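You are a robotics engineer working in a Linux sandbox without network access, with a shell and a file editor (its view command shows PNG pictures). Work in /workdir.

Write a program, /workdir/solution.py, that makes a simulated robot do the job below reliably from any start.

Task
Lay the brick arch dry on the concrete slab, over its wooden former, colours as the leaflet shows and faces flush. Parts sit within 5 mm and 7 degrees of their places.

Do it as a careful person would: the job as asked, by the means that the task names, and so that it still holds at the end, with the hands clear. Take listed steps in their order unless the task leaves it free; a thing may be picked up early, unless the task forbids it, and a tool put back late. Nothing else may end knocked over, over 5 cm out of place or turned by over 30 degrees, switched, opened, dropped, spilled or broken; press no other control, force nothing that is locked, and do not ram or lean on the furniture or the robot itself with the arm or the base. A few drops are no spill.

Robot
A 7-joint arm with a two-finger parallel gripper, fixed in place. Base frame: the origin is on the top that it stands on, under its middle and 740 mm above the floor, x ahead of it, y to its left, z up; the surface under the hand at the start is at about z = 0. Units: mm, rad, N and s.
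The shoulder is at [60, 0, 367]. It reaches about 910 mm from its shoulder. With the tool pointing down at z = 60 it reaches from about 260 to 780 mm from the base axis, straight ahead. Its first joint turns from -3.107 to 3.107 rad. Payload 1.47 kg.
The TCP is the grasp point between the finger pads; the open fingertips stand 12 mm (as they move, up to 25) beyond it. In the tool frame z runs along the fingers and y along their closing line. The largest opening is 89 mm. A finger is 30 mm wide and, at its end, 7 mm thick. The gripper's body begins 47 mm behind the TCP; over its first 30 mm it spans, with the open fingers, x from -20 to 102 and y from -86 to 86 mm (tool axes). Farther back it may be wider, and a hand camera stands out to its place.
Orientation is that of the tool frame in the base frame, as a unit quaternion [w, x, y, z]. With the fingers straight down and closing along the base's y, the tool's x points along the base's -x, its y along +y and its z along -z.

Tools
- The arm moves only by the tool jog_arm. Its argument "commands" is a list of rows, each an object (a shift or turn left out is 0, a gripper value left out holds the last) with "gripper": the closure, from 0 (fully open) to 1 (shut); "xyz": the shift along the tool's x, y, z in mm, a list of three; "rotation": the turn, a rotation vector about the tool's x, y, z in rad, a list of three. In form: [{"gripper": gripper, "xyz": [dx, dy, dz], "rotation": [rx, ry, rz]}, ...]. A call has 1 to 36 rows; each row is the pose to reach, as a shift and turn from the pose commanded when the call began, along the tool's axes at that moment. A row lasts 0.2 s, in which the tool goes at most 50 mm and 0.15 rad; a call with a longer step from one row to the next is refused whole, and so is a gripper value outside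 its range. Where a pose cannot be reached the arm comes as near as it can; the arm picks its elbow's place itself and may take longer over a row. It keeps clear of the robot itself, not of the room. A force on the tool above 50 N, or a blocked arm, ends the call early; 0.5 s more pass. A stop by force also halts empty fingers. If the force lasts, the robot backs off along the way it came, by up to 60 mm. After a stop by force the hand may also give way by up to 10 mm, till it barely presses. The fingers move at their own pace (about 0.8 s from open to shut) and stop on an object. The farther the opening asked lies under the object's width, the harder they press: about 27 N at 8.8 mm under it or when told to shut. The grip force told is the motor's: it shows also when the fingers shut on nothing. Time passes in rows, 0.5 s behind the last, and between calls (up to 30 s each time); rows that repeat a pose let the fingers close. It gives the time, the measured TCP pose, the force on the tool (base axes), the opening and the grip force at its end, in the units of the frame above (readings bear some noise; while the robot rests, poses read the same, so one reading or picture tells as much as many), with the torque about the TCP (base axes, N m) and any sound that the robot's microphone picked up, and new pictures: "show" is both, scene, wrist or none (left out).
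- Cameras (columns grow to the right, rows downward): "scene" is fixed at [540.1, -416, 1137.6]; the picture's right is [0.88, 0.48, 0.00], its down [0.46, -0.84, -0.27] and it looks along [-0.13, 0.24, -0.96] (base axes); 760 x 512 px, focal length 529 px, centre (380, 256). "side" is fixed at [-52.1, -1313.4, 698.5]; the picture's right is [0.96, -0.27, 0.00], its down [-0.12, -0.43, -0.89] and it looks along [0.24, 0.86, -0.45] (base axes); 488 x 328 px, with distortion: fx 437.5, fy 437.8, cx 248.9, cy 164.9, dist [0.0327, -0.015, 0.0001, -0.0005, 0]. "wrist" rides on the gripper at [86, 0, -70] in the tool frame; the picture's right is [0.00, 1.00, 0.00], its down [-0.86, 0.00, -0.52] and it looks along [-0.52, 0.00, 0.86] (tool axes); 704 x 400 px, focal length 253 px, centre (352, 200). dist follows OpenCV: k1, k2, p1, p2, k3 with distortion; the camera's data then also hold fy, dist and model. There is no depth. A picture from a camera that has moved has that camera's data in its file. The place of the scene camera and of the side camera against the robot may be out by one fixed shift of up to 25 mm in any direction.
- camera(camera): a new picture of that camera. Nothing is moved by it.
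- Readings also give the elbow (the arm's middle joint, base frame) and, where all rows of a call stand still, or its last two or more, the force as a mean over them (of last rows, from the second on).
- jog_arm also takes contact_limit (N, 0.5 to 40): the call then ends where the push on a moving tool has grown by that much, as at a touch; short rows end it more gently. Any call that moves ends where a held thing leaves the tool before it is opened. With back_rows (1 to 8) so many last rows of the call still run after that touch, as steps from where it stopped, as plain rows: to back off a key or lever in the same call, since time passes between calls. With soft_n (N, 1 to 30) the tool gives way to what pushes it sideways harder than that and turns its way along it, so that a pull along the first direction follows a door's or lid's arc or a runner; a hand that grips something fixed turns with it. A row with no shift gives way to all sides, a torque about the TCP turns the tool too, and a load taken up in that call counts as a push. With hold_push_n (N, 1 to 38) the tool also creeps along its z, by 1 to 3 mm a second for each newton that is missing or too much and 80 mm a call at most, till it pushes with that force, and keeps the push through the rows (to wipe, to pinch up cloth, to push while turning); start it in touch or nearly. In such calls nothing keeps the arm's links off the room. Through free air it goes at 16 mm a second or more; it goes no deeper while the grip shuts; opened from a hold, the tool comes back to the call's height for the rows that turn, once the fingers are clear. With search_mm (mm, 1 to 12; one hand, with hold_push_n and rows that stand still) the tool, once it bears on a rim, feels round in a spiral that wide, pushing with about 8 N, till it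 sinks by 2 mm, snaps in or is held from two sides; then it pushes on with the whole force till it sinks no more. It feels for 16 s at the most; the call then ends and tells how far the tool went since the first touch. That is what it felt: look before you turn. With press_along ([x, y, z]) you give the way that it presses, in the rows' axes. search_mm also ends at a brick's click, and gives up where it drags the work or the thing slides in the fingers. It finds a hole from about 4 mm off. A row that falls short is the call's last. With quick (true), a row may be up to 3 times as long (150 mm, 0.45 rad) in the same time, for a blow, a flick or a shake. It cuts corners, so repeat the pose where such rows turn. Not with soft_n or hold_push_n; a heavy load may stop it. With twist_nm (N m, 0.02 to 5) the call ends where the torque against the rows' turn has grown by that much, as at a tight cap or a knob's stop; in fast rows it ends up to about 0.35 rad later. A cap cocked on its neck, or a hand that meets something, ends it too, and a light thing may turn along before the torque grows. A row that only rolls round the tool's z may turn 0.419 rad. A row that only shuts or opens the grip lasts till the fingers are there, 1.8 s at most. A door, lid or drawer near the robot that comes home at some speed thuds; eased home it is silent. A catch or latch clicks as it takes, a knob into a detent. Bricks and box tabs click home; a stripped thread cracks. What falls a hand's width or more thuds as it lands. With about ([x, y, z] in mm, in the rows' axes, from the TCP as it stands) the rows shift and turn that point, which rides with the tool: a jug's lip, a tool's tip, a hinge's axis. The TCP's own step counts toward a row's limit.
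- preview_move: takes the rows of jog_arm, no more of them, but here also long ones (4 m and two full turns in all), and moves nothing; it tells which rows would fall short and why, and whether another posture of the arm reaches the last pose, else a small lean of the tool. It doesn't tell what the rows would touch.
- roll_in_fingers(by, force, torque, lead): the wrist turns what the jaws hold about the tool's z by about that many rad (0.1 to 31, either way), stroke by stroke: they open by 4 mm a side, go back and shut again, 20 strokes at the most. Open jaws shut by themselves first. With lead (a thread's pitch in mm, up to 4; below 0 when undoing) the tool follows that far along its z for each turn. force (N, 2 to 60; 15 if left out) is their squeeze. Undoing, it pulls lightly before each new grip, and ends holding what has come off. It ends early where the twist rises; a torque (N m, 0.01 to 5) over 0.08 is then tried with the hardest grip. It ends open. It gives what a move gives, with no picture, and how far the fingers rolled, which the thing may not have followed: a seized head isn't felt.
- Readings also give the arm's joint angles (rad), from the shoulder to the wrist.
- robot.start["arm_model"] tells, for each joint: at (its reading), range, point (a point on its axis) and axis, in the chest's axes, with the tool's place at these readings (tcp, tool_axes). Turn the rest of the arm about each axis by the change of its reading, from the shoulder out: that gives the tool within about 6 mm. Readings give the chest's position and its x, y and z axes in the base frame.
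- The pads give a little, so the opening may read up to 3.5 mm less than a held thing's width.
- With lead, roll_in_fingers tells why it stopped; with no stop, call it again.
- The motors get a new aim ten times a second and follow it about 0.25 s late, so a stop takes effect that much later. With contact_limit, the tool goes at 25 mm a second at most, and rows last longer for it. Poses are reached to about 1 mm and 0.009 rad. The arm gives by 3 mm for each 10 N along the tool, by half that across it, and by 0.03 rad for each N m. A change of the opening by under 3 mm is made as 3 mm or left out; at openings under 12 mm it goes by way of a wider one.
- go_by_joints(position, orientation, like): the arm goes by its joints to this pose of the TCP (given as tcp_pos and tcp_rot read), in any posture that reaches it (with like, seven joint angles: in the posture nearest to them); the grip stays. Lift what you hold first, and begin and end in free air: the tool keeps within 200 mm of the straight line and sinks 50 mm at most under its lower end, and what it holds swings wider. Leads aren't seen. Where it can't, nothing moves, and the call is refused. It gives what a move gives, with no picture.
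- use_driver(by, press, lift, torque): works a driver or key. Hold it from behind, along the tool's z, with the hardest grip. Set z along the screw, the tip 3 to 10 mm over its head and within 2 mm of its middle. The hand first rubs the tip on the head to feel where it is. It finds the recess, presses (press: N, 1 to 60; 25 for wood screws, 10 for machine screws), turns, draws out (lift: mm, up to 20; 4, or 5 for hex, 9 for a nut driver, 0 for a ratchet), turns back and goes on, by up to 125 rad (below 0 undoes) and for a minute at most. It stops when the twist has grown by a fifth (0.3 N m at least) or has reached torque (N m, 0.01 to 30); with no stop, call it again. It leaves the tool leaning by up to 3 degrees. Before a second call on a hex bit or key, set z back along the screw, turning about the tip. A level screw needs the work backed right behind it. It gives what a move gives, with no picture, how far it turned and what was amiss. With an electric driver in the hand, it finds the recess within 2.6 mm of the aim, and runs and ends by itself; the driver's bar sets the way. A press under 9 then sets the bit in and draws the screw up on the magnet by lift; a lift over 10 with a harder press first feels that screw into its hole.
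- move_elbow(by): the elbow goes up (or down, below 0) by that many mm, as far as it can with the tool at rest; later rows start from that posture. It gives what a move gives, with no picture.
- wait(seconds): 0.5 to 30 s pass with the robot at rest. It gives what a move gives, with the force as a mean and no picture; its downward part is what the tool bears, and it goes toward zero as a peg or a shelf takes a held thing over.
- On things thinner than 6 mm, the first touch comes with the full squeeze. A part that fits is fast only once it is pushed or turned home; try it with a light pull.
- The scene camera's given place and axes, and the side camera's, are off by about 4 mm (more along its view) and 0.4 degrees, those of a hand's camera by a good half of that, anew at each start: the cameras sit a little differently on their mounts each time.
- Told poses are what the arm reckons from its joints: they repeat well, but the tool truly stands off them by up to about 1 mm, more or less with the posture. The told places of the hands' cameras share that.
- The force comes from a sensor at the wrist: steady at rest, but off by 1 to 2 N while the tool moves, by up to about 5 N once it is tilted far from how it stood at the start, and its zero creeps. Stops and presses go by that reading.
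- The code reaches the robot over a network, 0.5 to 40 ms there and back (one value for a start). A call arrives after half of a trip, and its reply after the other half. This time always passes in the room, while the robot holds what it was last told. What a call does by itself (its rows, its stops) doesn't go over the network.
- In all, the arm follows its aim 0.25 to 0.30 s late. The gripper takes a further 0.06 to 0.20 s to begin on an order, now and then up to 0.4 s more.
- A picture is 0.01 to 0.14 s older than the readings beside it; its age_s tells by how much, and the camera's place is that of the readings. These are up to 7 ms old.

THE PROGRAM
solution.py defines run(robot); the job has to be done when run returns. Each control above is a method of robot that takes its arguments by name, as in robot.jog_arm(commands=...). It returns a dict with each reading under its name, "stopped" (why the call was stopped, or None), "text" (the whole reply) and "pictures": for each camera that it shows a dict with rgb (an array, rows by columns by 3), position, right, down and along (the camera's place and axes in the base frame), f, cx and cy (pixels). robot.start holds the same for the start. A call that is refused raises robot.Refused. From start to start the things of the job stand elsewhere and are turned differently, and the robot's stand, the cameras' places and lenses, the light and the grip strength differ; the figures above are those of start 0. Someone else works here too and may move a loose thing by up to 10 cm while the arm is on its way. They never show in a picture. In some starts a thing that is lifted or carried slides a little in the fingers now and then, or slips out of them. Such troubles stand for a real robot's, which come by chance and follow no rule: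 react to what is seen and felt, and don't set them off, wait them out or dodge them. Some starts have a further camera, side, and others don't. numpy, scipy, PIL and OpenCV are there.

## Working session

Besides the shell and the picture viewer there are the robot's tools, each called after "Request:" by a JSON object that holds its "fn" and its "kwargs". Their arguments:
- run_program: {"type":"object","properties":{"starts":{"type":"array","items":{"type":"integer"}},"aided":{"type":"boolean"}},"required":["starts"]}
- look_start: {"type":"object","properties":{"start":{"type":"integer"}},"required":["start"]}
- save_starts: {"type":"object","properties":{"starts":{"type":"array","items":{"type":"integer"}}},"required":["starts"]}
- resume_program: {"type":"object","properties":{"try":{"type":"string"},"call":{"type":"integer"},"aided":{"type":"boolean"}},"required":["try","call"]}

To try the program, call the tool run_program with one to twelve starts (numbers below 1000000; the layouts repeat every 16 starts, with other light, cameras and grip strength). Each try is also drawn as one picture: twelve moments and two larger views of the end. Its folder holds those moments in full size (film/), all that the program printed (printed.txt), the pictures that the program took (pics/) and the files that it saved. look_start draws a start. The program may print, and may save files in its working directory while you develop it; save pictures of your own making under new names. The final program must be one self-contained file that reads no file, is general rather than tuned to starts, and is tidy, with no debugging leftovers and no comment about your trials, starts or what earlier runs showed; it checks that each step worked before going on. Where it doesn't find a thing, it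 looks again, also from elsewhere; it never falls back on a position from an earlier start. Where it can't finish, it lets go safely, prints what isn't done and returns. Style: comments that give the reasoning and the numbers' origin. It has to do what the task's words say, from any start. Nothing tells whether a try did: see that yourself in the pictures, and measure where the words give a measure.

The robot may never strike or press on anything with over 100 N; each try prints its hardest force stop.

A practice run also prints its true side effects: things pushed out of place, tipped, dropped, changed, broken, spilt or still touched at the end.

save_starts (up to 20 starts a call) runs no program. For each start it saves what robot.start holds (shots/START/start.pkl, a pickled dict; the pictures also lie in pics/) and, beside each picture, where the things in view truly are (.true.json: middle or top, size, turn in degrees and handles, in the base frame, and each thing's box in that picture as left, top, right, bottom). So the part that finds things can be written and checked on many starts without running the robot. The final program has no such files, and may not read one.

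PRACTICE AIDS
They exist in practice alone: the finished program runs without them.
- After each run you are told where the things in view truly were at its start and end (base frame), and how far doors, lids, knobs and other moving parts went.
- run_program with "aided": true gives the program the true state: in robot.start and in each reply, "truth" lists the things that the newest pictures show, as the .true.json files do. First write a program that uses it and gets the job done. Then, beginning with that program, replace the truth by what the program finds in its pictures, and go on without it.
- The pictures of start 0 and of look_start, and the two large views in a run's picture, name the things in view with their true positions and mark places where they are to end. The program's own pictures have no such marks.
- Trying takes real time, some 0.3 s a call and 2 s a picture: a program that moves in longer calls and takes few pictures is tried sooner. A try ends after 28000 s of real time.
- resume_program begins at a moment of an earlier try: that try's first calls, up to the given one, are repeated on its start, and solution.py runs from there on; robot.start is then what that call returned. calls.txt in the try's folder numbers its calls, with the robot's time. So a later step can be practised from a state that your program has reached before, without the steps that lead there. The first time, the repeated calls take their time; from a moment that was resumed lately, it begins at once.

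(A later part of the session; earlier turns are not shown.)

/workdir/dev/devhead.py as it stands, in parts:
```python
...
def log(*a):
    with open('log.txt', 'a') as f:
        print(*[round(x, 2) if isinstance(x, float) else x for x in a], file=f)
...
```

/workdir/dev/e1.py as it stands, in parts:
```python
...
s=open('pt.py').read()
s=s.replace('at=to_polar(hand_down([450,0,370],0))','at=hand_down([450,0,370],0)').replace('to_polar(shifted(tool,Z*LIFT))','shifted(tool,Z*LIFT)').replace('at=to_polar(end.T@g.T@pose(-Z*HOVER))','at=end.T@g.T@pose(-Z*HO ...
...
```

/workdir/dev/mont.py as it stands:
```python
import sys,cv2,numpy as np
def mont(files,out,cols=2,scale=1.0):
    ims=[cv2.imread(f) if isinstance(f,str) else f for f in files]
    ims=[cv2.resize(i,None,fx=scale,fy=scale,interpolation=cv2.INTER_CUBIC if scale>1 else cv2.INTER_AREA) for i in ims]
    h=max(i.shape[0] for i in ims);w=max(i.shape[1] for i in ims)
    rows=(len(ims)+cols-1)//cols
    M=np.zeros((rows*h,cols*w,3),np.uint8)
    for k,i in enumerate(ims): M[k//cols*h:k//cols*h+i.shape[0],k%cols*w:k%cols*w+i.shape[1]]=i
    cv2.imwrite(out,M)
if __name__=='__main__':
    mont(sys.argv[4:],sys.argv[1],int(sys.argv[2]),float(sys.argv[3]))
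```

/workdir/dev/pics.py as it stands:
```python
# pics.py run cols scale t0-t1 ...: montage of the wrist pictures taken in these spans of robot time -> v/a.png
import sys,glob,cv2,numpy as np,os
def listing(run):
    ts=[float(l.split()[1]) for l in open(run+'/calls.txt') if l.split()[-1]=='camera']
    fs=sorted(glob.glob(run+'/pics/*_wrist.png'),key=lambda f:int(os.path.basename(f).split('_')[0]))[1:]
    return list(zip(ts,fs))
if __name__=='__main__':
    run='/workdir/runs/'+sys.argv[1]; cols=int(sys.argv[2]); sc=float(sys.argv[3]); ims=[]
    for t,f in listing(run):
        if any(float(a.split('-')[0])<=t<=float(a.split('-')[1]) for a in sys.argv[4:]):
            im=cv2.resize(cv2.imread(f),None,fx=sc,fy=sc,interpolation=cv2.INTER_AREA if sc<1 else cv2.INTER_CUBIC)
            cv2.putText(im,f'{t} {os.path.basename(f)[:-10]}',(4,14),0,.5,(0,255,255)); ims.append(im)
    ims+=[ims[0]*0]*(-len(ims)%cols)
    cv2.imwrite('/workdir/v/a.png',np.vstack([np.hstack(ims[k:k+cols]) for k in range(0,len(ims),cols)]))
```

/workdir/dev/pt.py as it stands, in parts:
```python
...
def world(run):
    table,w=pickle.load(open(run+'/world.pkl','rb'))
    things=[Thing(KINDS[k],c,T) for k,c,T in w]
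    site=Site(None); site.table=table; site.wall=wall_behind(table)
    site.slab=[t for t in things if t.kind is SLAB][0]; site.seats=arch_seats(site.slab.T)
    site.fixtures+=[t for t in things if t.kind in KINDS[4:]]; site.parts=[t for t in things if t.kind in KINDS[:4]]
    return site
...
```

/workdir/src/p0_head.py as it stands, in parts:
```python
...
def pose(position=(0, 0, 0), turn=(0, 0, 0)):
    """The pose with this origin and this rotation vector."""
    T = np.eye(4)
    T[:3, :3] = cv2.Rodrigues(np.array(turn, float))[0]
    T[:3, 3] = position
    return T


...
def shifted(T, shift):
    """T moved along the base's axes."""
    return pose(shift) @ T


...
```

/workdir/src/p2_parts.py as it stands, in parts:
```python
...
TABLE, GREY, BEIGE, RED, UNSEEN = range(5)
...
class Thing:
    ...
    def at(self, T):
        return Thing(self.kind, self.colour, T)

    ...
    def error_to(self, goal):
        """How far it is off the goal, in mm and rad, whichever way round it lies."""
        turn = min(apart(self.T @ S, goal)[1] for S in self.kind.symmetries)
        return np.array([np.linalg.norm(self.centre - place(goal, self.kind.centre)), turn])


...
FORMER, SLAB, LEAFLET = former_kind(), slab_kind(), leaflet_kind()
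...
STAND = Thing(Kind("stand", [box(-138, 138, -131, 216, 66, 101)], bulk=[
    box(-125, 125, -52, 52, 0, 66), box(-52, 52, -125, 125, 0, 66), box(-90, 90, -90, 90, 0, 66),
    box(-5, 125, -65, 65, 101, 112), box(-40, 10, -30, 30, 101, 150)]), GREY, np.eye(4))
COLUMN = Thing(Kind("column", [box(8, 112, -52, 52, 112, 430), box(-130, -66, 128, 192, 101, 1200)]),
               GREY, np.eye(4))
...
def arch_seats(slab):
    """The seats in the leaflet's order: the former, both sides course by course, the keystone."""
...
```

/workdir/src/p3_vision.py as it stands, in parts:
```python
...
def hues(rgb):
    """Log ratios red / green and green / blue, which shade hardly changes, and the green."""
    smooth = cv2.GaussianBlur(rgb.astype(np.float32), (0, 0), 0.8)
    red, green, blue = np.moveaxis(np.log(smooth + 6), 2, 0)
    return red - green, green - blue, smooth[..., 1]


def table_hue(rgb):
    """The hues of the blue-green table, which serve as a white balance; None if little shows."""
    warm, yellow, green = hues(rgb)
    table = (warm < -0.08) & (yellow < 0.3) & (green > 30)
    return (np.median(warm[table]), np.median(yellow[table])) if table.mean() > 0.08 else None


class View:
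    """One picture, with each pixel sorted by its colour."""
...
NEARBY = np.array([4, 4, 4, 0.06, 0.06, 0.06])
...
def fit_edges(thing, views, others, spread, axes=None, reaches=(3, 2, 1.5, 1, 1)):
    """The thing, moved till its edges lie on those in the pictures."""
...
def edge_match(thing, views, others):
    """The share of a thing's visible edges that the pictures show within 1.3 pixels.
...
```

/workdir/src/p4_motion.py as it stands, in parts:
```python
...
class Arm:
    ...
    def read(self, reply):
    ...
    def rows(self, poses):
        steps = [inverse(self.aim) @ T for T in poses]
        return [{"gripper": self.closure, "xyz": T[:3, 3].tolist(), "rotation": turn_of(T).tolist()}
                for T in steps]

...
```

```bash
cd /workdir && grep -v "^    jog" runs/012_start2/log.txt | grep -n "MOVE" | cut -c1-150 | tail -20; grep -n "slid? \[1[01]" -B8 runs/012_start2/log.txt | head -24 | cut -c1-200
```

```text
87:MOVE 6 red straight brick [486.17 216.4   14.87] -> [303.82  39.33  96.33] cost 1.0 w 50.0 lean 20 20 real 7576.08
99:MOVE 7 beige wedge brick [269.67 409.5   20.98] -> [303.74 278.85 132.59] cost 0.17 w 50.0 lean 0 0 real 7611.08
111:MOVE 8 beige wedge brick [ 400.97 -215.46   36.27] -> [303.79  40.34 132.36] cost 1.17 w 50.0 lean 40 40 real 7646.97
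123:MOVE 9 red wedge brick [269.14 536.52  21.18] -> [303.71 264.42 172.09] cost 0.19 w 50.0 lean 10 10 real 7686.68
135:MOVE 10 red wedge brick [ 317.7  -175.94   21.06] -> [303.75  54.69 171.89] cost 0.19 w 50.0 lean 10 10 real 7724.0
147:MOVE 11 beige wedge brick [391.27 228.04  35.97] -> [303.69 237.36 204.28] cost 0.3 w 50.0 lean 20 20 real 7760.05
159:MOVE 12 beige wedge brick [ 218.34 -119.43   21.16] -> [ 199.35 -362.91   20.93] cost 0.68 w 66.0 lean 14 14 real 7795.5
168:MOVE 12 beige wedge brick [ 199.56 -363.98   20.74] -> [303.72  81.69 204.13] cost 0.42 w 50.0 lean 10 30 real 7836.39
190:MOVE 12 beige wedge brick [  -1.3  -388.21   20.76] -> [303.72  81.69 204.13] cost 0.42 w 50.0 lean 10 30 real 7921.4
207:MOVE 13 red wedge brick [175.36 350.07  36.23] -> [303.68 200.92 225.28] cost 0.11 w 50.0 lean 10 10 real 7977.27
219:MOVE 14 red wedge brick [266.88 713.55  36.22] -> [303.69 118.09 225.2 ] cost 0.11 w 50.0 lean 10 10 real 8013.98
231:MOVE 15 grey keystone [438.97 601.31  46.88] -> [303.67 159.49 243.1 ] cost 0.02 w 50.0 lean 0 0 real 8058.11
261:MOVE 15 grey keystone [  -1.5  -387.45   46.53] -> [303.67 159.49 243.1 ] cost 0.02 w 50.0 lean 0 0 real 8167.45
264:MOVE 15 grey keystone [  -1.5  -387.45   46.53] -> [303.67 159.49 243.1 ] cost 0.02 w 50.0 lean 0 0 real 8174.81
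294:MOVE 15 grey keystone [  -1.29 -387.64   46.51] -> [303.67 159.49 243.1 ] cost 0.02 w 50.0 lean 0 0 real 8278.96
324:MOVE 15 grey keystone [  -1.59 -387.07   46.43] -> [303.67 159.49 243.1 ] cost 0.02 w 50.0 lean 0 0 real 8386.38
354:MOVE 15 grey keystone [  -2.19 -387.74   46.49] -> [303.67 159.49 243.1 ] cost 0.02 w 50.0 lean 0 0 real 8491.23
384:MOVE 15 grey keystone [  -1.37 -387.37   46.45] -> [303.67 159.49 243.1 ] cost 0.02 w 50.0 lean 0 0 real 8595.34
414:MOVE 15 grey keystone [  -1.45 -389.08   46.54] -> [303.67 159.49 243.1 ] cost 0.02 w 50.0 lean 0 0 real 8698.31
444:MOVE 15 grey keystone [  -0.99 -388.54   46.56] -> [303.67 159.49 243.1 ] cost 0.02 w 50.0 lean 0 0 real 8800.38
618-    jog 734.3 6 [303.8 159.9 294.2] err [0.32 0.49 0.44] 5.86 F [-0.2  0.1 -3.5] w 49.9 elb 10 
619-    jog 735.7 4 [304.3 159.8 369.8] err [ 0.66  0.15 -0.2 ] 2.07 F [-0.2 -0.3 -3.5] w 49.9 elb 8 
620-    jog swing 736.5 [302.8 159.3 369.4] err [-0.81 -0.16 -0.61] 4.43 jerr 0.05 w 49.9 
621-  held [ 0.    0.02 -0.03] [ 0.05  0.02 -0.09] match 0.97
622-    jog 740.6 6 [303.6 159.7 288.2] err [0.01 0.29 0.31] 5.19 F [-0.2  0.  -3.3] w 49.9 elb 8 
623-  slid? [0.26 0.23] match 0.94
624-  drift [0.   0.01 0.  ] [ 0.  0. -0.] 0.0
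625-    jog 742.4 3 [303.4 159.6 263.8] err [-0.19  0.19 -0.09] 5.19 F [-0.2  0.  -3.5] w 49.9 elb 8 
626:  slid? [11.46 13.1 ] match 0.56
--
628-    jog 744.5 6 [303.7 159.5 294.1] err [ 0.2  -0.01  0.26] 3.75 F [-0.3 -0.1 -3.4] w 49.9 elb 10 
629-    jog 745.9 4 [303.5 159.5 370. ] err [-0.1 -0.   0. ] 1.36 F [-0.1  0.2 -3.6] w 49.9 elb 9 
630-    jog swing 746.7 [303.6 159.5 369.9] err [-0.04  0.05 -0.11] 5.18 jerr 0.05 w 49.9 
631-  held [ 0.02 -0.01 -0.01] [-0.03 -0.02  0.02] match 0.97
632-    jog 750.8 6 [303.3 159.1 288.1] err [-0.27 -0.34  0.22] 4.8 F [-0.3  0.  -3.3] w 49.9 elb 11 
633-  slid? [0.26 0.21] match 0.92
634-  drift [-0. -0. -0.] [ 0.   -0.    0.01] 0.11
635-    jog 752.6 3 [303.  158.9 264.1] err [-0.57 -0.54  0.22] 4.8 F [-0.3  0.2 -3.6] w 49.9 elb 6 
636:  slid? [11.39 13.07] match 0.58
--
673-    jog swing 802.8 [378.2 -60.  374.8] err [-0.05  0.6   0.35] 2.54 jerr 0.02 w 49.9 
674-    jog swing 804.5 [302.9 160.2 369.9] err [-0.46  0.5  -0.1 ] 3.34 jerr 0.05 w 49.9 
675-  held [-0.93  0.14 -0.31] [-0.15 -0.02  0.07] match 0.91
676-    jog 805.6 2 [303.7 158.5 369.6] err [ 0.25 -0.26 -0.35] 2.42 F [-0.4 -0.1 -3.4] w 49.9 elb 8 
```

```bash
cd /workdir && python3 dev/pics.py 012_start2 2 0.9 736-743 && sed -n 1,12p runs/012_start2/calls.txt
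```

```text
1 1.8 s jog_arm
2 2.7 s go_by_joints
3 4.4 s go_by_joints
4 6.8 s go_by_joints
5 9.2 s go_by_joints
6 10.9 s jog_arm
7 11.0 s camera
8 12.9 s go_by_joints
9 13.0 s camera
10 14.3 s go_by_joints
11 14.3 s camera
12 15.5 s go_by_joints
```

View /workdir/v/a.png

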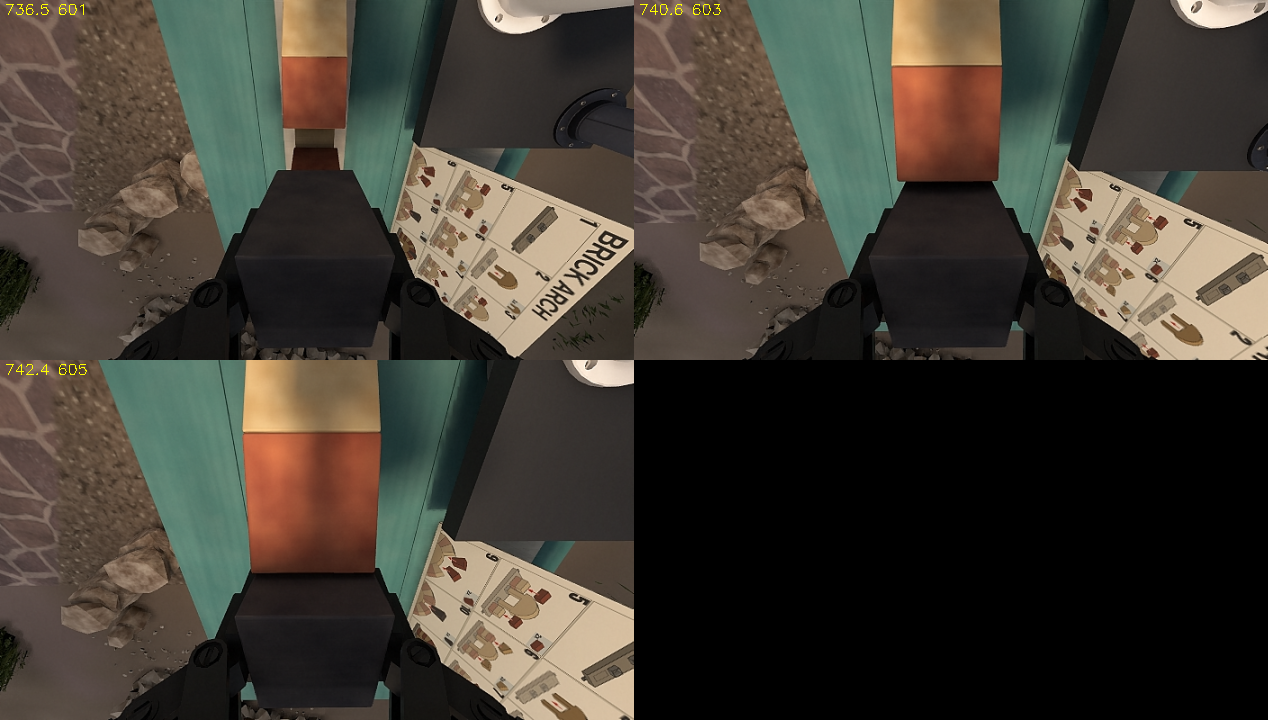

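```bash
cd /workdir && python3 dev/summ.py '012_start5' 60; grep -n -B3 "DROPPED" runs/012_start5/log.txt | cut -c1-170 | head -40;  grep "MOVE" runs/012_start5/log.txt | cut -c1-120 | tail -16
```

```text
012_start5 moves 38 real 1615 worst (552.3, 102.2) 1@135:slide(3mm,3d,m0.96) 4@234:MISHAP 4@237:gone 4@237:found16 6@319:slid 6@323:slide(6mm,1d,m0.91) 7@349:NO 7@350:DROPPED 7@372:ARCH 7@372:found16 7@387:NO 7@388:DROPPED 7@408:ARCH 7@408:found16 11@561:DROPPED 11@583:ARCH 11@583:doubt 11@583:found15 11@602:found15 11@632:found15 11@646:doubt 11@646:found15 11@677:found15 11@699:ARCH 11@699:doubt 11@699:doubt 11@699:found14 11@718:doubt 11@718:found14 11@750:found14 11@768:ARCH 11@768:doubt 11@768:found12 11@798:found13 11@825:doubt 11@825:found13 11@843:ARCH 11@843:found13 2@862:doubt 2@875:aside 2@894:ARCH 2@894:found13 2@930:aside 2@936:doubt 2@964:aside 2@988:ARCH 2@988:found13 2@1014:doubt 2@1031:aside 2@1048:ARCH 2@1048:found14 2@1073:DROPPED 2@1091:ARCH 2@1091:found15 2@1103:doubt 2@1103:doubt 2@1114:MISHAP 2@1117:doubt 2@1117:doubt 2@1138:ARCH 89
270-    jog 349.0 8 [ 189.5 -253.7  250.2] err [ 0.4  -0.14  0.2 ] 1.82 F [-0.1  0.5 -0.2] w 35.7 elb 3 stopped in row 8: the held thing left the tool; the commanded pose
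271-  NO ROUTE [461.59  29.39 170.26]
272-    jog 349.8 1 [ 189.6 -253.9  250. ] err [ 0.1 -0.2 -0.2] 0.0 F [-0.1  0.5 -0.1] w 35.7 elb 4 
273:  DROPPED [ 192.88 -251.59  238.18]
--
304-    jog 387.3 8 [ 220.4 -334.7  239.1] err [  0.25  -0.09 -10.9 ] 0.32 F [-0.3  0.8  0.1] w 35.7 elb 7 stopped in row 6: the held thing left the tool; the commanded p
305-  NO ROUTE [461.28  29.45 165.41]
306-    jog 388.1 1 [ 220.5 -334.9  239.2] err [ 0.1 -0.2  0.1] 0.0 F [0.  0.5 0.2] w 35.7 elb 6 
307:  DROPPED [ 223.54 -332.55  232.24]
--
458-    jog 557.9 1 [542.7 128.1  29.9] err [ 0.08 -0.2  -0.05] 3.01 F [0.2 0.  1.3] w 50.1 elb 1 
459-    jog 559.9 7 [542.6 128.7  80.4] err [0.16 0.3  0.2 ] 2.71 F [ 0.2  0.4 -0.1] w 35.7 elb 2 stopped in row 7: the held thing left the tool; the commanded pose is no
460-    jog 560.7 1 [542.6 128.7  80.3] err [ 0.   0.  -0.1] 0.0 F [0.3 0.4 0. ] w 35.7 elb 2 
461:  DROPPED [524.08 124.21  71.15]
--
837-    jog 1070.8 5 [449.7  17.8 249.7] err [-0.18 -0.01 -0.3 ] 1.79 F [-0.1  0.  -1.8] w 50.1 elb 1 
838-    jog swing 1072.6 [ 422.4 -213.2  239.5] err [0.82 1.74 2.48] 14.91 jerr 0.26 w 35.7 the held thing left the tool; the commanded pose is now the measured one
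839-    jog 1073.4 1 [ 422.5 -213.4  238.3] err [ 0.1 -0.2 -1.2] 2.46 F [0.1 0.  0.1] w 35.7 elb 3 
840:  DROPPED [ 422.62 -213.43  225.82]
MOVE 1 red straight brick [ 273.88 -161.63   65.14] -> [ 256.93 -404.53   34.  ] cost 0.41 w 30.0 lean 37 0 real 8677.47
MOVE 2 red straight brick [ 273.56 -161.53   64.07] -> [ 531.93 -154.53   34.  ] cost 0.4 w 30.0 lean 36 0 real 8708.0
MOVE 2 red straight brick [ 284.69 -160.38   96.14] -> [ 256.93 -404.53   15.  ] cost 0.58 w 50.0 lean 0 0 real 8736.15
MOVE 2 beige straight brick [ 286.99 -154.02   46.2 ] -> [ 531.93 -154.53   25.  ] cost 1.02 w 30.0 lean 37 0 real 8785.
MOVE 2 beige straight brick [ 286.99 -154.02   46.2 ] -> [ 156.93 -329.53   25.  ] cost 1.02 w 30.0 lean 37 0 real 8786.
MOVE 2 beige straight brick [ 286.99 -154.02   46.2 ] -> [ 381.93 -304.53   25.  ] cost 1.21 w 30.0 lean 38 10 real 8787
MOVE 2 beige straight brick [ 286.99 -154.02   46.2 ] -> [ 381.93 -304.53   25.  ] cost 1.21 w 30.0 lean 38 10 real 8788
MOVE 2 beige straight brick [ 286.99 -154.02   46.2 ] -> [ 381.93 -304.53   25.  ] cost 1.65 w 30.0 lean 42 20 real 8789
MOVE 2 beige straight brick [ 286.99 -154.02   46.2 ] -> [ 156.93 -329.53   25.  ] cost 1.65 w 30.0 lean 42 20 real 8790
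MOVE 2 beige straight brick [ 286.99 -154.02   46.2 ] -> [ 381.93 -304.53   25.  ] cost 2.11 w 30.0 lean 53 40 real 8792
MOVE 2 beige straight brick [ 286.99 -154.02   46.2 ] -> [ 531.93 -154.53   25.  ] cost 2.11 w 30.0 lean 53 40 real 8793
MOVE 2 beige straight brick [ 286.99 -154.02   46.2 ] -> [   6.93 -554.53   25.  ] cost 2.17 w 30.0 lean 47 30 real 8794
MOVE 2 beige straight brick [ 286.99 -154.02   46.2 ] -> [ 156.93 -329.53   25.  ] cost 2.17 w 30.0 lean 47 30 real 8795
MOVE 2 beige straight brick [ 286.99 -154.02   46.2 ] -> [ 531.93 -154.53   34.  ] cost 2.44 w 30.0 lean 60 40 real 8796
MOVE 2 beige straight brick [ 286.99 -154.02   46.2 ] -> [ 381.93 -304.53   34.  ] cost 2.44 w 30.0 lean 60 40 real 8798
MOVE 2 beige straight brick [ 286.99 -154.02   46.2 ] -> [ 381.93 -304.53   34.  ] cost 2.66 w 30.0 lean 67 30 real 8799
```

```bash
cd /workdir && cat runs/012_start5/printed.txt | cut -c1-600; sed -n 440,475p runs/012_start5/log.txt | cut -c1-170; grep -n "doubt" runs/012_start5/log.txt | head -6; python3 dev/pics.py 012_start5 3 0.62 555-584
```

```text
Not done: a beige straight brick lies in the way and cannot be taken
  drift [-0.53  0.51 -0.02] [-0.33 -0.01  0.16] 0.9
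    jog 540.0 4 [ 286.3 -145.1  186.1] err [-0.1  -0.18  0.34] 2.92 F [ 0.2  0.2 -2.3] w 50.1 elb 4 
    jog 541.7 6 [ 287.1 -144.9  183.7] err [ 0.43 -0.24  0.42] 3.75 F [ 0.6  0.3 -1.6] w 50.1 elb 3 
  at [-0.39  0.11  0.39] 0.2 F [0.2 0.  0.8]
  outcome seated
    jog 542.9 1 [ 287.1 -144.9  182.8] err [ 0.22 -0.12 -0.69] 1.87 F [0.2 0.3 0.1] w 64.5 elb 4 
    jog 545.0 8 [ 296.5 -134.8  261.7] err [-0.42 -0.06 -0.18] 0.94 F [0.3 0.3 0. ] w 64.5 elb 8 
  refit red wedge brick [ 289.71 -142.89  171.1 ] moved [ 0.06 -0.68 -0.91] 0.39 match 0.92 0.96 0.96 False
  drift [-0.55  0.34  0.12] [-0.36 -0.01 -0.25] 0.93
  LAID [(10, array([-0.29, -0.83, -0.64]), 0.3)]
MOVE 11 beige wedge brick [525.   123.54  20.93] -> [419.2  -12.82 203.85] cost 1.46 w 50.0 lean 30 10 real 7859.68
    jog 547.3 1 [ 296.4 -134.8  261.4] err [-0.31 -0.03 -0.39] 0.47 F [0.3 0.5 0.1] w 68.7 elb 8 
    jog swing 549.4 [491.7 -45.8 263.4] err [ 0.92  0.7  -0.3 ] 4.58 jerr 0.01 w 68.4 
    jog swing 551.3 [582.5 138.4 129.7] err [ 0.53 -0.2  -0.28] 4.36 jerr 0.01 w 68.4 
    jog 552.4 3 [581.4 138.1  99.8] err [-0.53 -0.48  0.15] 1.38 F [0.2 0.4 0.1] w 68.4 elb 1 
  refit beige wedge brick [524.18 123.63  20.74] moved [-0.82  0.1  -0.18] 0.2 match 0.95 0.94 0.94 True
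    jog 553.4 2 [573.6 136.8  86.8] err [-0.24  0.2   0.28] 2.72 F [0.4 0.5 0. ] w 68.4 elb 1 
    jog 556.8 5 [542.8 128.2  29.7] err [ 0.36 -0.2  -0.5 ] 2.72 F [0.4 0.5 0. ] w 68.4 elb 1 
    jog 557.9 1 [542.7 128.1  29.9] err [ 0.08 -0.2  -0.05] 3.01 F [0.2 0.  1.3] w 50.1 elb 1 
    jog 559.9 7 [542.6 128.7  80.4] err [0.16 0.3  0.2 ] 2.71 F [ 0.2  0.4 -0.1] w 35.7 elb 2 stopped in row 7: the held thing left the tool; the commanded pose is now th
    jog 560.7 1 [542.6 128.7  80.3] err [ 0.   0.  -0.1] 0.0 F [0.3 0.4 0. ] w 35.7 elb 2 
  DROPPED [524.08 124.21  71.15]
    jog 563.8 5 [542.5 128.6 140.3] err [-0.1  -0.1  -0.05] 0.0 F [ 0.3  0.4 -0.3] w 35.7 elb 1 
    jog 565.2 1 [542.6 128.6 140.2] err [ 0.05 -0.05 -0.12] 0.0 F [ 0.4  0.4 -0.3] w 88.8 elb 1 
    jog swing 567.4 [513.7  42.5 266.7] err [ 0.16  0.47 -0.12] 2.17 jerr 0.01 w 88.8 
    jog swing 568.7 [434.5 -28.9 334.7] err [ 0.66 -0.28  0.13] 5.74 jerr 0.01 w 88.8 
    jog swing 571.1 [534.8 -99.6 334.6] err [-0.21  0.36 -0.49] 2.94 jerr 0.06 w 88.8 
    jog swing 573.5 [416.4 -55.8 388.5] err [0.71 0.2  0.6 ] 3.38 jerr 0.02 w 88.8 
    jog swing 575.0 [330.4 -33.1 334. ] err [ 0.26  0.49 -0.19] 4.94 jerr 0.03 w 88.8 
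    jog swing 576.7 [395.8 -91.6 379.1] err [ 0.04 -0.12  0.29] 2.76 jerr 0.0 w 88.8 
    jog swing 579.0 [ 486.3 -190.3  334.8] err [-0.75  0.48 -0.3 ] 4.41 jerr 0.02 w 88.8 
    jog swing 580.2 [ 395.7 -237.8  335. ] err [-0.56  0.93 -0.09] 1.33 jerr 0.16 w 88.8 
    jog swing 582.9 [ 325.7 -137.4  334.4] err [ 0.7   0.03 -0.16] 2.4 jerr 0.01 w 88.8 
  refit red straight brick [449.68  18.46  34.71] moved [ 0.23 -0.45  0.74] 0.36 match 0.89 0.94 0.94 False
  refit red straight brick [ 277.09 -153.73   34.83] moved [ 0.07 -0.04  0.43] 0.71 match 0.93 0.93 0.93 False
  refit beige straight brick [450.67  17.77  66.23] moved [ 0.21 -0.16  0.64] 0.77 match 0.9 0.94 0.94 False
485:  doubt beige straight brick [ 278.04 -154.54   66.39] [0.   0.   0.68 0.3 ]
522:  doubt beige straight brick [ 278.04 -154.54   66.39] [0.   0.   0.56 0.39]
566:  doubt red straight brick [ 277.57 -153.71   35.92] [0.   0.   0.46 0.52]
567:  doubt beige straight brick [450.6   17.61  66.79] [0.   0.   0.6  0.38]
576:  doubt red straight brick [ 277.57 -153.71   35.92] [0.   0.   0.33 0.33]
618:  doubt red straight brick [449.76  18.63  33.84] [0.   0.   0.47 0.52]
```

View /workdir/v/a.png

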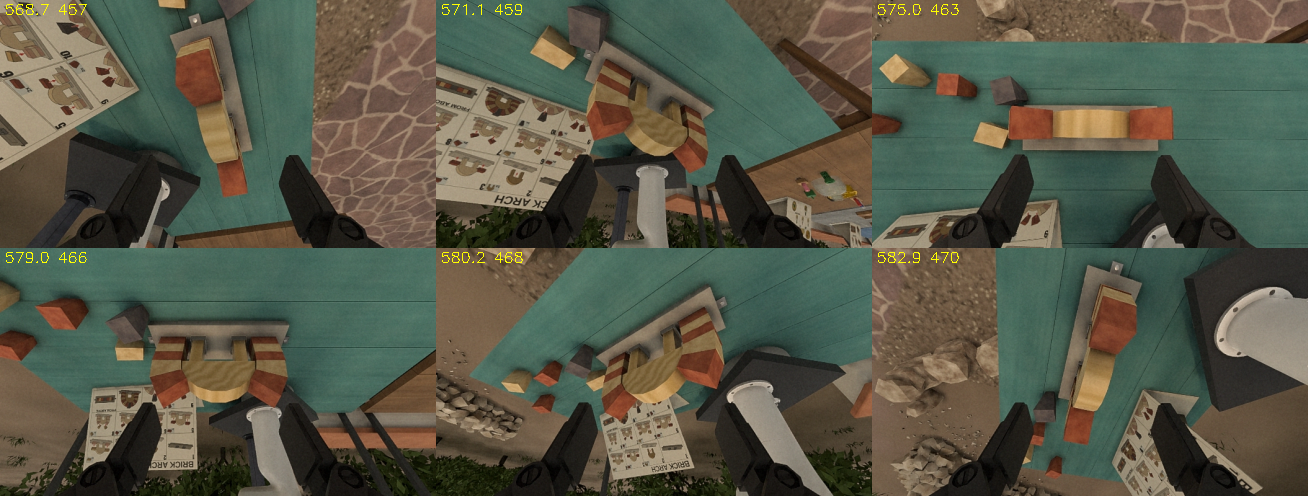

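```bash
cd /workdir && cat dev/vt2.py | head -30; cat > dev/cm.py <<'E'
# cm.py run n n ...: colour map beside the picture, cropped to the middle
import sys,json,cv2,numpy as np
sys.path.insert(0,'/workdir'); from solution import *
import glob
def load(run,n):
    f=f'/workdir/runs/{run}/pics/{n:03d}_wrist'
    p=json.load(open(f+'.json')); p['rgb']=cv2.imread(f+'.png')[...,::-1]; p['opening']=88.8
    return p
def balance(run):
    fs=sorted(glob.glob(f'/workdir/runs/{run}/pics/*_wrist.png'))[1:12]
    return np.median([h for h in (table_hue(cv2.imread(f)[...,::-1]) for f in fs) if h],0)
PAL=np.array([[0,120,120],[128,128,128],[220,200,120],[200,40,30],[0,0,0]],np.uint8)
if __name__=='__main__':
    run=sys.argv[1]; b=balance(run); rows=[]
    for n in sys.argv[2:]:
        p=load(run,int(n)); v=View(p,b)
        w,y,g=hues(p['rgb'])
        wm=cv2.applyColorMap(np.clip((w-b[0]-0.3)/0.9*255,0,255).astype(np.uint8),cv2.COLORMAP_JET)[...,::-1]
        rows.append(np.hstack([cv2.resize(i[60:300,180:500],None,fx=1.4,fy=1.4,interpolation=cv2.INTER_NEAREST) for i in (p['rgb'],PAL[v.colours],wm)]))
    cv2.imwrite('/workdir/v/a.png',np.vstack(rows)[...,::-1]); print(b)
E
python3 dev/cm.py 012_start5 459 466 468
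```

```text
import sys; args=sys.argv[1:]; sys.argv=sys.argv[:1]
exec(open('/workdir/dev/vt.py').read().split("if __name__")[0])
from mont import mont
fl=lambda p:0*p[:,0]
def one(run):
    global DEBUG
    t0=time.time(); st=int(run.split('start')[1])
    pics=[load(f) for f in sorted(glob.glob(run+'/pics/*wrist.png'))[1:]]
    if st==8: pics=pics[:7]+pics[14:]
    bal=np.median([h for h in (table_hue(p['rgb']) for p in pics) if h],0)
    views=[View(p,bal,opening=88.9) for p in pics]
    table=table_outline(views); known=[STAND,COLUMN]
    known+=search(views[:-5],known,table,[LEAFLET],GREY,fl,[GREY,BEIGE,RED],1); t1=time.time()
    s=search(views[:-5],known,table,[SLAB],GREY,fl,None,1)[0].settled(); t2=time.time()
    m=calibrate(views,[s],known,np.eye(4))
    print(st,m[:3,3],turn_of(m)*1000,s.T[:3,3],turn_of(s.T)*1000,round(edge_match(s,views,known),2),known[2].centre)
    known.append(s); t3=time.time()
    DEBUG=len(args)>1
    known+=search(views,known,table,[FORMER],BEIGE,fl,None,1); t4=time.time()
    for c,n in ((RED,8),(BEIGE,6),(GREY,1)): known+=search(views,known,table,SORTS[c],c,fl,None,n)
    t5=time.time(); DEBUG=False
    print(' ',len(known),np.diff([t0,t1,t2,t3,t4,t5]),compare(known,st))
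for run in sorted(glob.glob('/workdir/runs/'+args[0])): one(run)
[-0.35  0.13]
```

View /workdir/v/a.png

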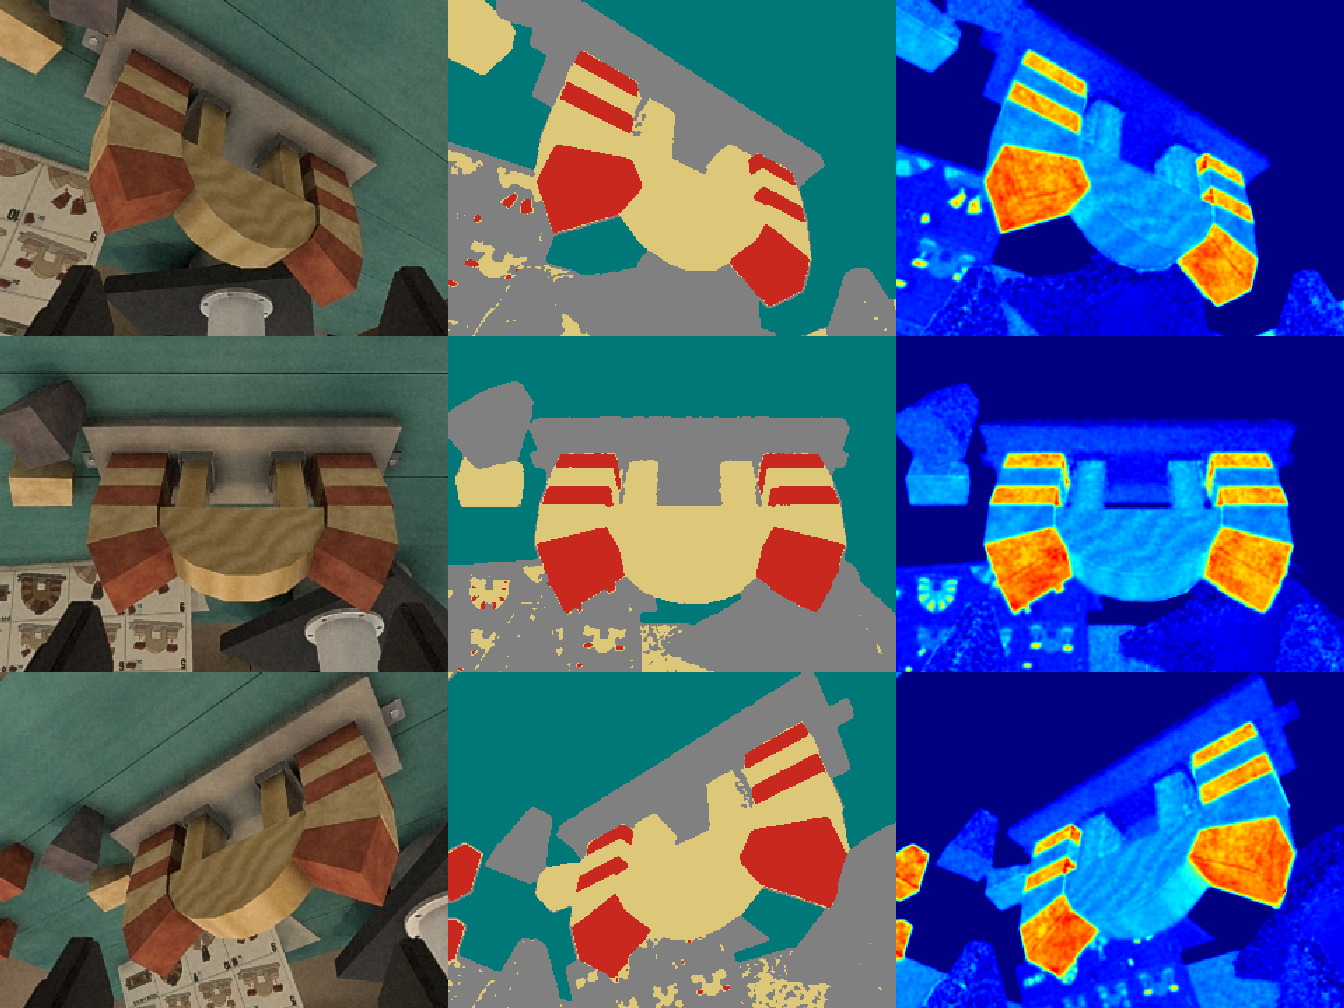

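```bash
cd /workdir && sed -n 476,488p runs/012_start5/log.txt | cut -c1-250; grep -A0 -B17 "ARCH" runs/012_start0/log.txt | head -18 | cut -c1-200;
```

```text
  refit beige straight brick [ 278.04 -154.54   66.39] moved [0.41 0.18 0.2 ] 0.97 match 0.92 0.94 0.94 False
  refit red straight brick [450.5   15.18  98.53] moved [ 0.44 -2.18  2.69] 1.1 match 0.94 0.95 0.95 False
  refit red straight brick [ 280.54 -154.44   98.84] moved [3.21 0.26 2.43] 1.44 match 0.92 0.72 0.96 False
  refit wooden former [364.05 -67.95 124.72] moved [ 0.05  0.05 -0.1 ] 0.25 match 0.99 0.99 1.0 False
  refit beige wedge brick [ 278.93 -152.87  132.49] moved [-0.47 -1.39 -0.59] 2.5 match 0.96 0.97 0.97 False
  refit beige wedge brick [448.57  17.71 130.8 ] moved [-0.89  1.34 -2.47] 1.36 match 0.96 0.97 0.97 False
  refit red wedge brick [438.73   6.34 171.17] moved [-0.14 -0.06  0.2 ] 0.64 match 0.98 0.99 0.99 False
  refit red wedge brick [ 289.55 -143.18  171.59] moved [-0.85 -0.38  0.6 ] 0.57 match 0.98 0.99 0.99 False
  ARCH [[0.7, 0.2], [2.0, 0.6], [2.6, 1.1], [1.5, 1.3], [1.9, 1.1], [3.3, 0.8], [61.3, 1.1], [1.8, 0.5], [1.2, 0.5], [0.6, 0.2], [1.3, 0.5], [84.4, 39.8], [83.1, 39.5], [83.4, 40.1], [83.7, 40.1], [294.6, 73.9]]
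  doubt beige straight brick [ 278.04 -154.54   66.39] [0.   0.   0.68 0.3 ]
found 15 missing red straight brick
    jog swing 588.2 [391.9 -29.5 313. ] err [ 0.29 -0.01  0.13] 4.44 jerr 0.03 w 88.8 
    jog swing 589.7 [ 333.4 -148.6  299.2] err [ 0.03 -0.61  0.41] 6.39 jerr 0.0 w 88.8 
    jog swing 711.6 [ 325.3 -138.2  335.2] err [ 0.24 -0.07 -0.04] 1.73 jerr 0.01 w 88.3 
  refit red straight brick [449.45  16.47  36.58] moved [-0.38  0.12  0.18] 1.51 match 0.9 0.93 0.93 False
  refit red straight brick [ 277.05 -155.1    35.52] moved [-2.05 -0.19 -1.11] 1.05 match 0.9 0.93 0.93 False
  refit beige straight brick [450.27  15.88  67.25] moved [ 0.15 -0.52  0.61] 1.1 match 0.91 0.94 0.94 False
  refit beige straight brick [ 278.64 -154.71   67.74] moved [-0.44 -0.86  0.83] 1.52 match 0.87 0.94 0.94 False
  refit red straight brick [449.8   15.96  97.66] moved [-0.76 -1.17  1.99] 1.21 match 0.84 0.94 0.94 False
  refit red straight brick [ 281.08 -154.99  100.93] moved [ 1.48 -1.38  4.69] 0.97 match 0.91 0.94 0.94 False
  refit wooden former [364.36 -69.04 125.16] moved [-0.42 -0.94  0.17] 2.57 match 0.95 0.99 1.0 False
  refit beige wedge brick [ 279.09 -152.74  133.95] moved [-0.86 -0.01  1.43] 0.79 match 0.87 0.97 0.97 False
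  refit beige wedge brick [448.78  16.88 131.09] moved [-1.53  1.07 -2.2 ] 3.3 match 0.89 0.97 0.97 False
  refit red wedge brick [ 290.5  -143.19  173.  ] moved [-0.6  -0.28  2.83] 1.59 match 0.98 0.98 0.98 False
  refit red wedge brick [438.78   5.66 171.73] moved [-0.09  0.64  1.55] 0.83 match 0.93 0.98 0.98 False
  refit beige wedge brick [419.61 -13.01 204.05] moved [-1.02 -0.29  0.25] 1.67 match 0.94 0.99 0.99 False
  refit beige wedge brick [ 309.82 -124.63  204.11] moved [ 0.11 -0.34  0.25] 1.32 match 0.96 0.99 0.99 False
  refit red wedge brick [334.9  -98.54 225.11] moved [-0.19 -0.24  0.29] 0.81 match 0.98 0.99 0.99 False
  refit red wedge brick [393.68 -38.01 224.81] moved [ 0.1   0.23 -0.6 ] 0.52 match 0.98 0.99 0.99 False
  refit grey keystone [365.14 -67.44 243.02] moved [0.01 0.34 0.34] 1.14 match 0.87 0.99 0.99 False
  ARCH [[0.6, 0.5], [0.2, 1.6], [2.9, 1.0], [1.2, 1.7], [1.5, 1.3], [1.1, 1.3], [4.8, 1.1], [2.1, 3.6], [1.4, 0.9], [0.7, 1.1], [0.9, 1.7], [0.8, 0.5], [1.3, 0.3], [1.5, 0.2], [0.8, 0.4], [1.5, 0.3]]
```

```bash
cd /workdir && grep -n -B7 -A22 "MISHAP" runs/012_start1/log.txt | cut -c1-175 | head -44; grep -n -B6 "NO ROUTE" runs/012_start2/log.txt | cut -c1-330 | head -24
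```

```text
264-    jog swing 351.0 [   5.3 -382.4  129.8] err [-0.18 -0.11 -0.21] 1.57 jerr 0.09 w 68.6 
265-    jog 352.8 2 [   5.5 -382.6  110.8] err [ 0.02 -0.34  0.29] 1.57 F [0.1 0.4 0.4] w 68.6 elb 5 
266-  refit red straight brick [   5.66 -382.42   14.83] moved [ 0.13 -0.09 -0.07] 0.1 match 0.96 0.95 0.95 True
267-    jog 353.9 2 [   5.4 -382.9   95.5] err [-0.26 -0.48  0.06] 3.1 F [0.2 0.4 0.3] w 68.6 elb 7 
268-    jog 357.3 5 [   5.8 -382.2   30.6] err [0.14 0.22 0.16] 3.1 F [-0.1  0.6  0.4] w 68.6 elb 5 
269-    jog 358.7 1 [   5.8 -382.2   30.6] err [0.07 0.11 0.08] 5.02 F [0.  0.6 0.5] w 35.9 elb 9 
270-    jog 359.9 1 [   5.8 -382.2   30.6] err [0.03 0.05 0.04] 2.51 F [0.  0.5 0.4] w 68.6 elb 9 
271:  MISHAP None
272-    jog 363.1 5 [   5.6 -382.1   90.2] err [-0.18  0.13 -0.38] 1.26 F [0.1 0.5 0.3] w 68.6 elb 9 
273-  gone red straight brick [   5.66 -382.42   14.83] [0.95 0.   0.   0.  ]
274-found 16 missing
275-MOVE 6 red straight brick [ -56.92 -306.89   15.02] -> [305.59 230.76  96.41] cost 0.97 w 50.0 lean 10 10 real 7639.62
276-  no way
277-MOVE 6 red straight brick [ -56.92 -306.89   15.02] -> [305.59 230.76  96.41] cost 0.99 w 50.0 lean 20 20 real 7640.02
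278-  no way
279-MOVE 6 red straight brick [ -56.92 -306.89   15.02] -> [305.59 230.76  96.41] cost 0.99 w 50.0 lean 20 20 real 7640.33
280-  no way
281-MOVE 6 red straight brick [ -56.92 -306.89   15.02] -> [305.59 230.76  96.41] cost 1.41 w 50.0 lean 30 30 real 7640.86
282-  no way
283-MOVE 6 red straight brick [ -56.92 -306.89   15.02] -> [305.59 230.76  96.41] cost 1.41 w 50.0 lean 30 30 real 7641.2
284-  no way
285-MOVE 6 red straight brick [ -56.92 -306.89   15.02] -> [305.59 230.76  96.41] cost 1.65 w 50.0 lean 0 0 real 7641.56
286-  no way
287-MOVE 6 red straight brick [ -56.92 -306.89   15.02] -> [305.59 230.76  96.41] cost 1.84 w 50.0 lean 40 40 real 7641.94
288-    jog 367.0 4 [   5.4 -382.1  160.3] err [-0.29  0.06  0.3 ] 2.83 F [0.2 0.4 0. ] w 68.6 elb 2 
289-    jog swing 368.5 [ -21.1 -353.7  130.5] err [-0.13 -0.33  0.55] 5.87 jerr 0.07 w 68.6 
290-    jog 369.7 3 [ -20.9 -353.4   95.9] err [ 0.11 -0.12  0.07] 3.29 F [ 0.   0.2 -0.4] w 68.6 elb 11 
291-  refit red straight brick [ -56.5  -307.23   15.04] moved [ 0.42 -0.34  0.02] 0.04 match 0.95 0.92 0.92 True
292-    jog 370.8 2 [ -26.4 -345.5   84. ] err [ 0.11  0.53 -0.35] 2.68 F [ 0.1  0.2 -0.5] w 68.6 elb 13 
293-    jog 374.2 5 [ -52.2 -312.7   35.2] err [-0.13  0.26  0.64] 4.98 F [ 0.1  0.3 -0.4] w 68.6 elb 21 
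655-    jog 779.1 8 [  -0.2 -387.8  142.6] err [ 0.52  0.89 -0.21] 4.15 F [-0.1 -0.1  0. ] w 64.4 elb 4 
656-  refit grey keystone [  -1.5  -387.45   46.53] moved [-0.91  0.82  0.12] 0.07 match 0.8 0.96 0.96 True
657-  LAID []
658-MOVE 15 grey keystone [  -1.5  -387.45   46.53] -> [303.67 159.49 243.1 ] cost 0.02 w 50.0 lean 0 0 real 8167.45
659-    jog 780.8 1 [  -0.2 -387.8  142.4] err [ 0.26  0.45 -0.3 ] 2.07 F [-0.2 -0.2 -0.2] w 68.4 elb 4 
660-    jog 784.0 5 [  -0.1 -388.2  202.9] err [ 0.23 -0.18  0.35] 2.0 F [-0.2  0.1 -0.2] w 68.4 elb 2 
661:  NO ROUTE [  -1.42 -387.54  141.49]
```

```bash
cd /workdir && cat > dev/it.py <<'E'
# offline test of the arch inspection on run 012
import sys,re; sys.path.insert(0,'/workdir/dev'); from cm import *
import pics as P
def setup(run):
    L=open(f'/workdir/runs/{run}/log.txt').read().splitlines()
    v=[float(x) for x in re.findall(r'-?\d+\.?\d*(?:e-?\d+)?',next(l for l in L if l.startswith('slab')))]
    import pickle; tab,things=pickle.load(open(f'/workdir/runs/{run}/world.pkl','rb'))
    slab=Thing(SLAB,GREY,next(T for k,c,T in things if k==4))
    corr=pose(v[6:9],np.array(v[9:12])/1000)
    i=next(k for k,l in enumerate(L) if 'ARCH' in l and (run!='012_start5' or '61.3' in l))
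    t=[float(l.split()[2]) for l in L[:i] if 'jog swing' in l][-1]
    ps=[f for tt,f in P.listing('/workdir/runs/'+run) if tt<=t+.3][-6:]
    b=balance(run)
    views=[View(load(run,int(f.split('/')[-1][:-10])),b,corr,88.8) for f in ps]
    return slab,views
if __name__=='__main__':
  for run,n in (('012_start0',16),('012_start1',16),('012_start3',16),('012_start5',11)):
    slab,views=setup(run); parts=[Thing(s.kind,s.colour,s.T) for s in arch_seats(slab.T)[:n]]; vis=[STAND,COLUMN,slab]+parts
    print(run,'stay',np.array([edge_match(p,views,vis) for p in parts]))
    for sp in (4,.3,.15):
        f=[fit_edges(p,views,[o for o in vis if o is not p],np.array([sp]*3+[sp/40]*3),reaches=(3,2,1.5,1)) for p in parts]
        print(' ',sp,np.array([a.error_to(b.T)[0] for a,b in zip(f,parts)]).round(1),np.array([edge_match(a,views,[o for o in vis if o is not b]) for a,b in zip(f,parts)]).min().round(2))
E
python3 dev/it.py
```

```text
012_start0 stay [0.85 0.9  0.8  0.94 0.87 0.91 0.88 0.88 0.93 0.94 0.97 0.94 0.84 0.81 0.97 0.82]
  4 [0.8 0.5 2.6 1.2 1.5 0.6 1.7 1.1 0.8 0.6 1.1 0.8 1.3 1.5 0.8 1.5] 0.87
  0.3 [0.3 0.3 0.1 0.3 0.3 0.1 0.4 0.8 0.5 0.5 0.3 0.6 1.  1.2 0.7 1. ] 0.8
  0.15 [0.1 0.1 0.  0.1 0.1 0.1 0.2 0.3 0.2 0.3 0.1 0.3 0.6 0.6 0.5 0.4] 0.8
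012_start1 stay [0.87 0.88 0.92 0.88 0.95 0.81 0.7  0.5  0.27 0.35 0.29 0.3  0.36 0.27 0.28 0.24]
  4 [0.9 1.9 1.4 1.5 0.9 2.1 1.4 2.7 2.9 3.  1.7 2.5 3.5 2.3 3.8 2.8] 0.31
  0.3 [0.3 0.4 0.4 0.5 0.5 0.6 0.6 0.4 0.2 0.1 0.3 0.1 0.3 0.3 0.2 0.6] 0.24
  0.15 [0.1 0.1 0.1 0.1 0.2 0.2 0.1 0.2 0.  0.  0.  0.  0.1 0.1 0.  0. ] 0.26
012_start3 stay [0.84 0.92 0.74 0.85 0.81 0.82 0.81 0.79 0.89 0.96 0.92 0.94 0.95 0.83 0.92 0.88]
  4 [1.6 1.5 3.3 2.6 2.1 2.4 5.2 1.7 1.7 1.1 1.3 0.8 1.  1.5 1.2 1.1] 0.86
  0.3 [0.8 0.4 0.3 0.5 0.7 0.7 0.9 1.1 1.  0.8 0.8 0.5 0.7 1.1 0.9 0.8] 0.77
  0.15 [0.3 0.1 0.1 0.1 0.2 0.2 0.2 0.4 0.3 0.4 0.4 0.2 0.3 0.5 0.5 0.4] 0.75
012_start5 stay [0.93 0.92 0.88 0.89 0.83 0.94 0.9  0.94 0.87 0.97 0.92]
  4 [0.7 1.7 4.3 1.1 2.  0.5 0.8 1.  1.2 0.6 1.3] 0.91
  0.3 [0.5 0.3 0.4 0.3 0.2 0.2 0.2 0.7 0.9 0.5 1.1] 0.85
  0.15 [0.3 0.1 0.1 0.1 0.1 0.  0.1 0.3 0.4 0.3 0.7] 0.83
```

```bash
cd /workdir && grep -c ARCH runs/012_start1/log.txt; cat > dev/it2.py <<'E'
import sys; sys.path.insert(0,'/workdir/dev'); from it import *
for run,n in (('012_start0',16),('012_start3',16)):
    slab,views=setup(run); parts=[Thing(s.kind,s.colour,s.T) for s in arch_seats(slab.T)[:n]]; vis=[STAND,COLUMN,slab]+parts
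    for d in ([0,5,0],[0,-5,0],[5,0,0]):
        out=[]
        for p in parts[1::2]:
            o=[x for x in vis if x is not p]; q=p.at(shifted(p.T,slab.T[:3,:3]@d))
            f=fit_edges(q,views,o,np.array([.3]*3+[.3/40]*3),reaches=(3,2,1.5,1))
            w=fit_edges(q,views,o,NEARBY,reaches=(5,3,2,1.5,1))
            out.append(f'{edge_match(q,views,o):.2f}|{f.error_to(q.T)[0]:.1f} {edge_match(f,views,o):.2f}|{w.error_to(q.T)[0]:.1f} {edge_match(w,views,o):.2f}')
        print(d,'  '.join(out))
E
python3 dev/it2.py
```

```text
2
[0, 5, 0] 0.58|0.1 0.55|2.9 0.69  0.55|0.1 0.56|1.4 0.62  0.57|0.0 0.57|2.0 0.68  0.53|0.7 0.59|4.7 0.93  0.49|1.1 0.54|5.2 0.93  0.49|1.1 0.52|4.8 0.93  0.39|2.0 0.69|4.4 0.98  0.39|1.4 0.54|5.0 0.87
[0, -5, 0] 0.36|0.5 0.40|5.3 0.83  0.52|0.6 0.51|3.9 0.91  0.37|1.1 0.49|4.4 0.88  0.46|1.3 0.56|4.8 0.94  0.54|1.5 0.63|4.7 0.96  0.54|1.5 0.64|5.3 0.92  0.47|0.9 0.61|6.0 0.97  0.49|1.4 0.67|3.7 0.73
[5, 0, 0] 0.74|0.3 0.72|4.2 0.86  0.75|0.3 0.71|5.0 0.90  0.71|0.1 0.72|4.7 0.92  0.62|0.9 0.68|4.0 0.94  0.56|1.0 0.67|4.4 0.97  0.41|2.8 0.75|4.4 0.92  0.42|2.8 0.89|4.1 0.98  0.52|2.7 0.79|3.6 0.87
[0, 5, 0] 0.61|0.1 0.59|4.0 0.89  0.53|0.1 0.53|4.7 0.87  0.59|0.3 0.62|3.1 0.93  0.56|1.0 0.73|2.5 0.96  0.50|1.2 0.76|4.2 0.97  0.56|1.1 0.71|4.3 0.96  0.58|0.9 0.74|4.2 0.92  0.61|1.1 0.70|4.9 0.91
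[0, -5, 0] 0.61|0.2 0.60|5.9 0.90  0.56|0.3 0.62|5.1 0.93  0.68|0.4 0.64|6.0 0.86  0.56|1.0 0.68|6.2 0.93  0.62|1.1 0.64|5.8 0.96  0.56|1.6 0.54|5.7 0.96  0.57|0.7 0.65|6.0 0.93  0.55|1.9 0.73|5.1 0.92
[5, 0, 0] 0.75|0.4 0.74|3.7 0.94  0.68|0.5 0.73|5.6 0.93  0.60|0.7 0.73|7.6 0.86  0.48|1.8 0.79|4.3 0.95  0.48|1.8 0.72|4.6 0.97  0.50|2.2 0.70|4.7 0.97  0.64|2.4 0.88|4.0 0.92  0.56|3.1 0.82|5.7 0.92
```

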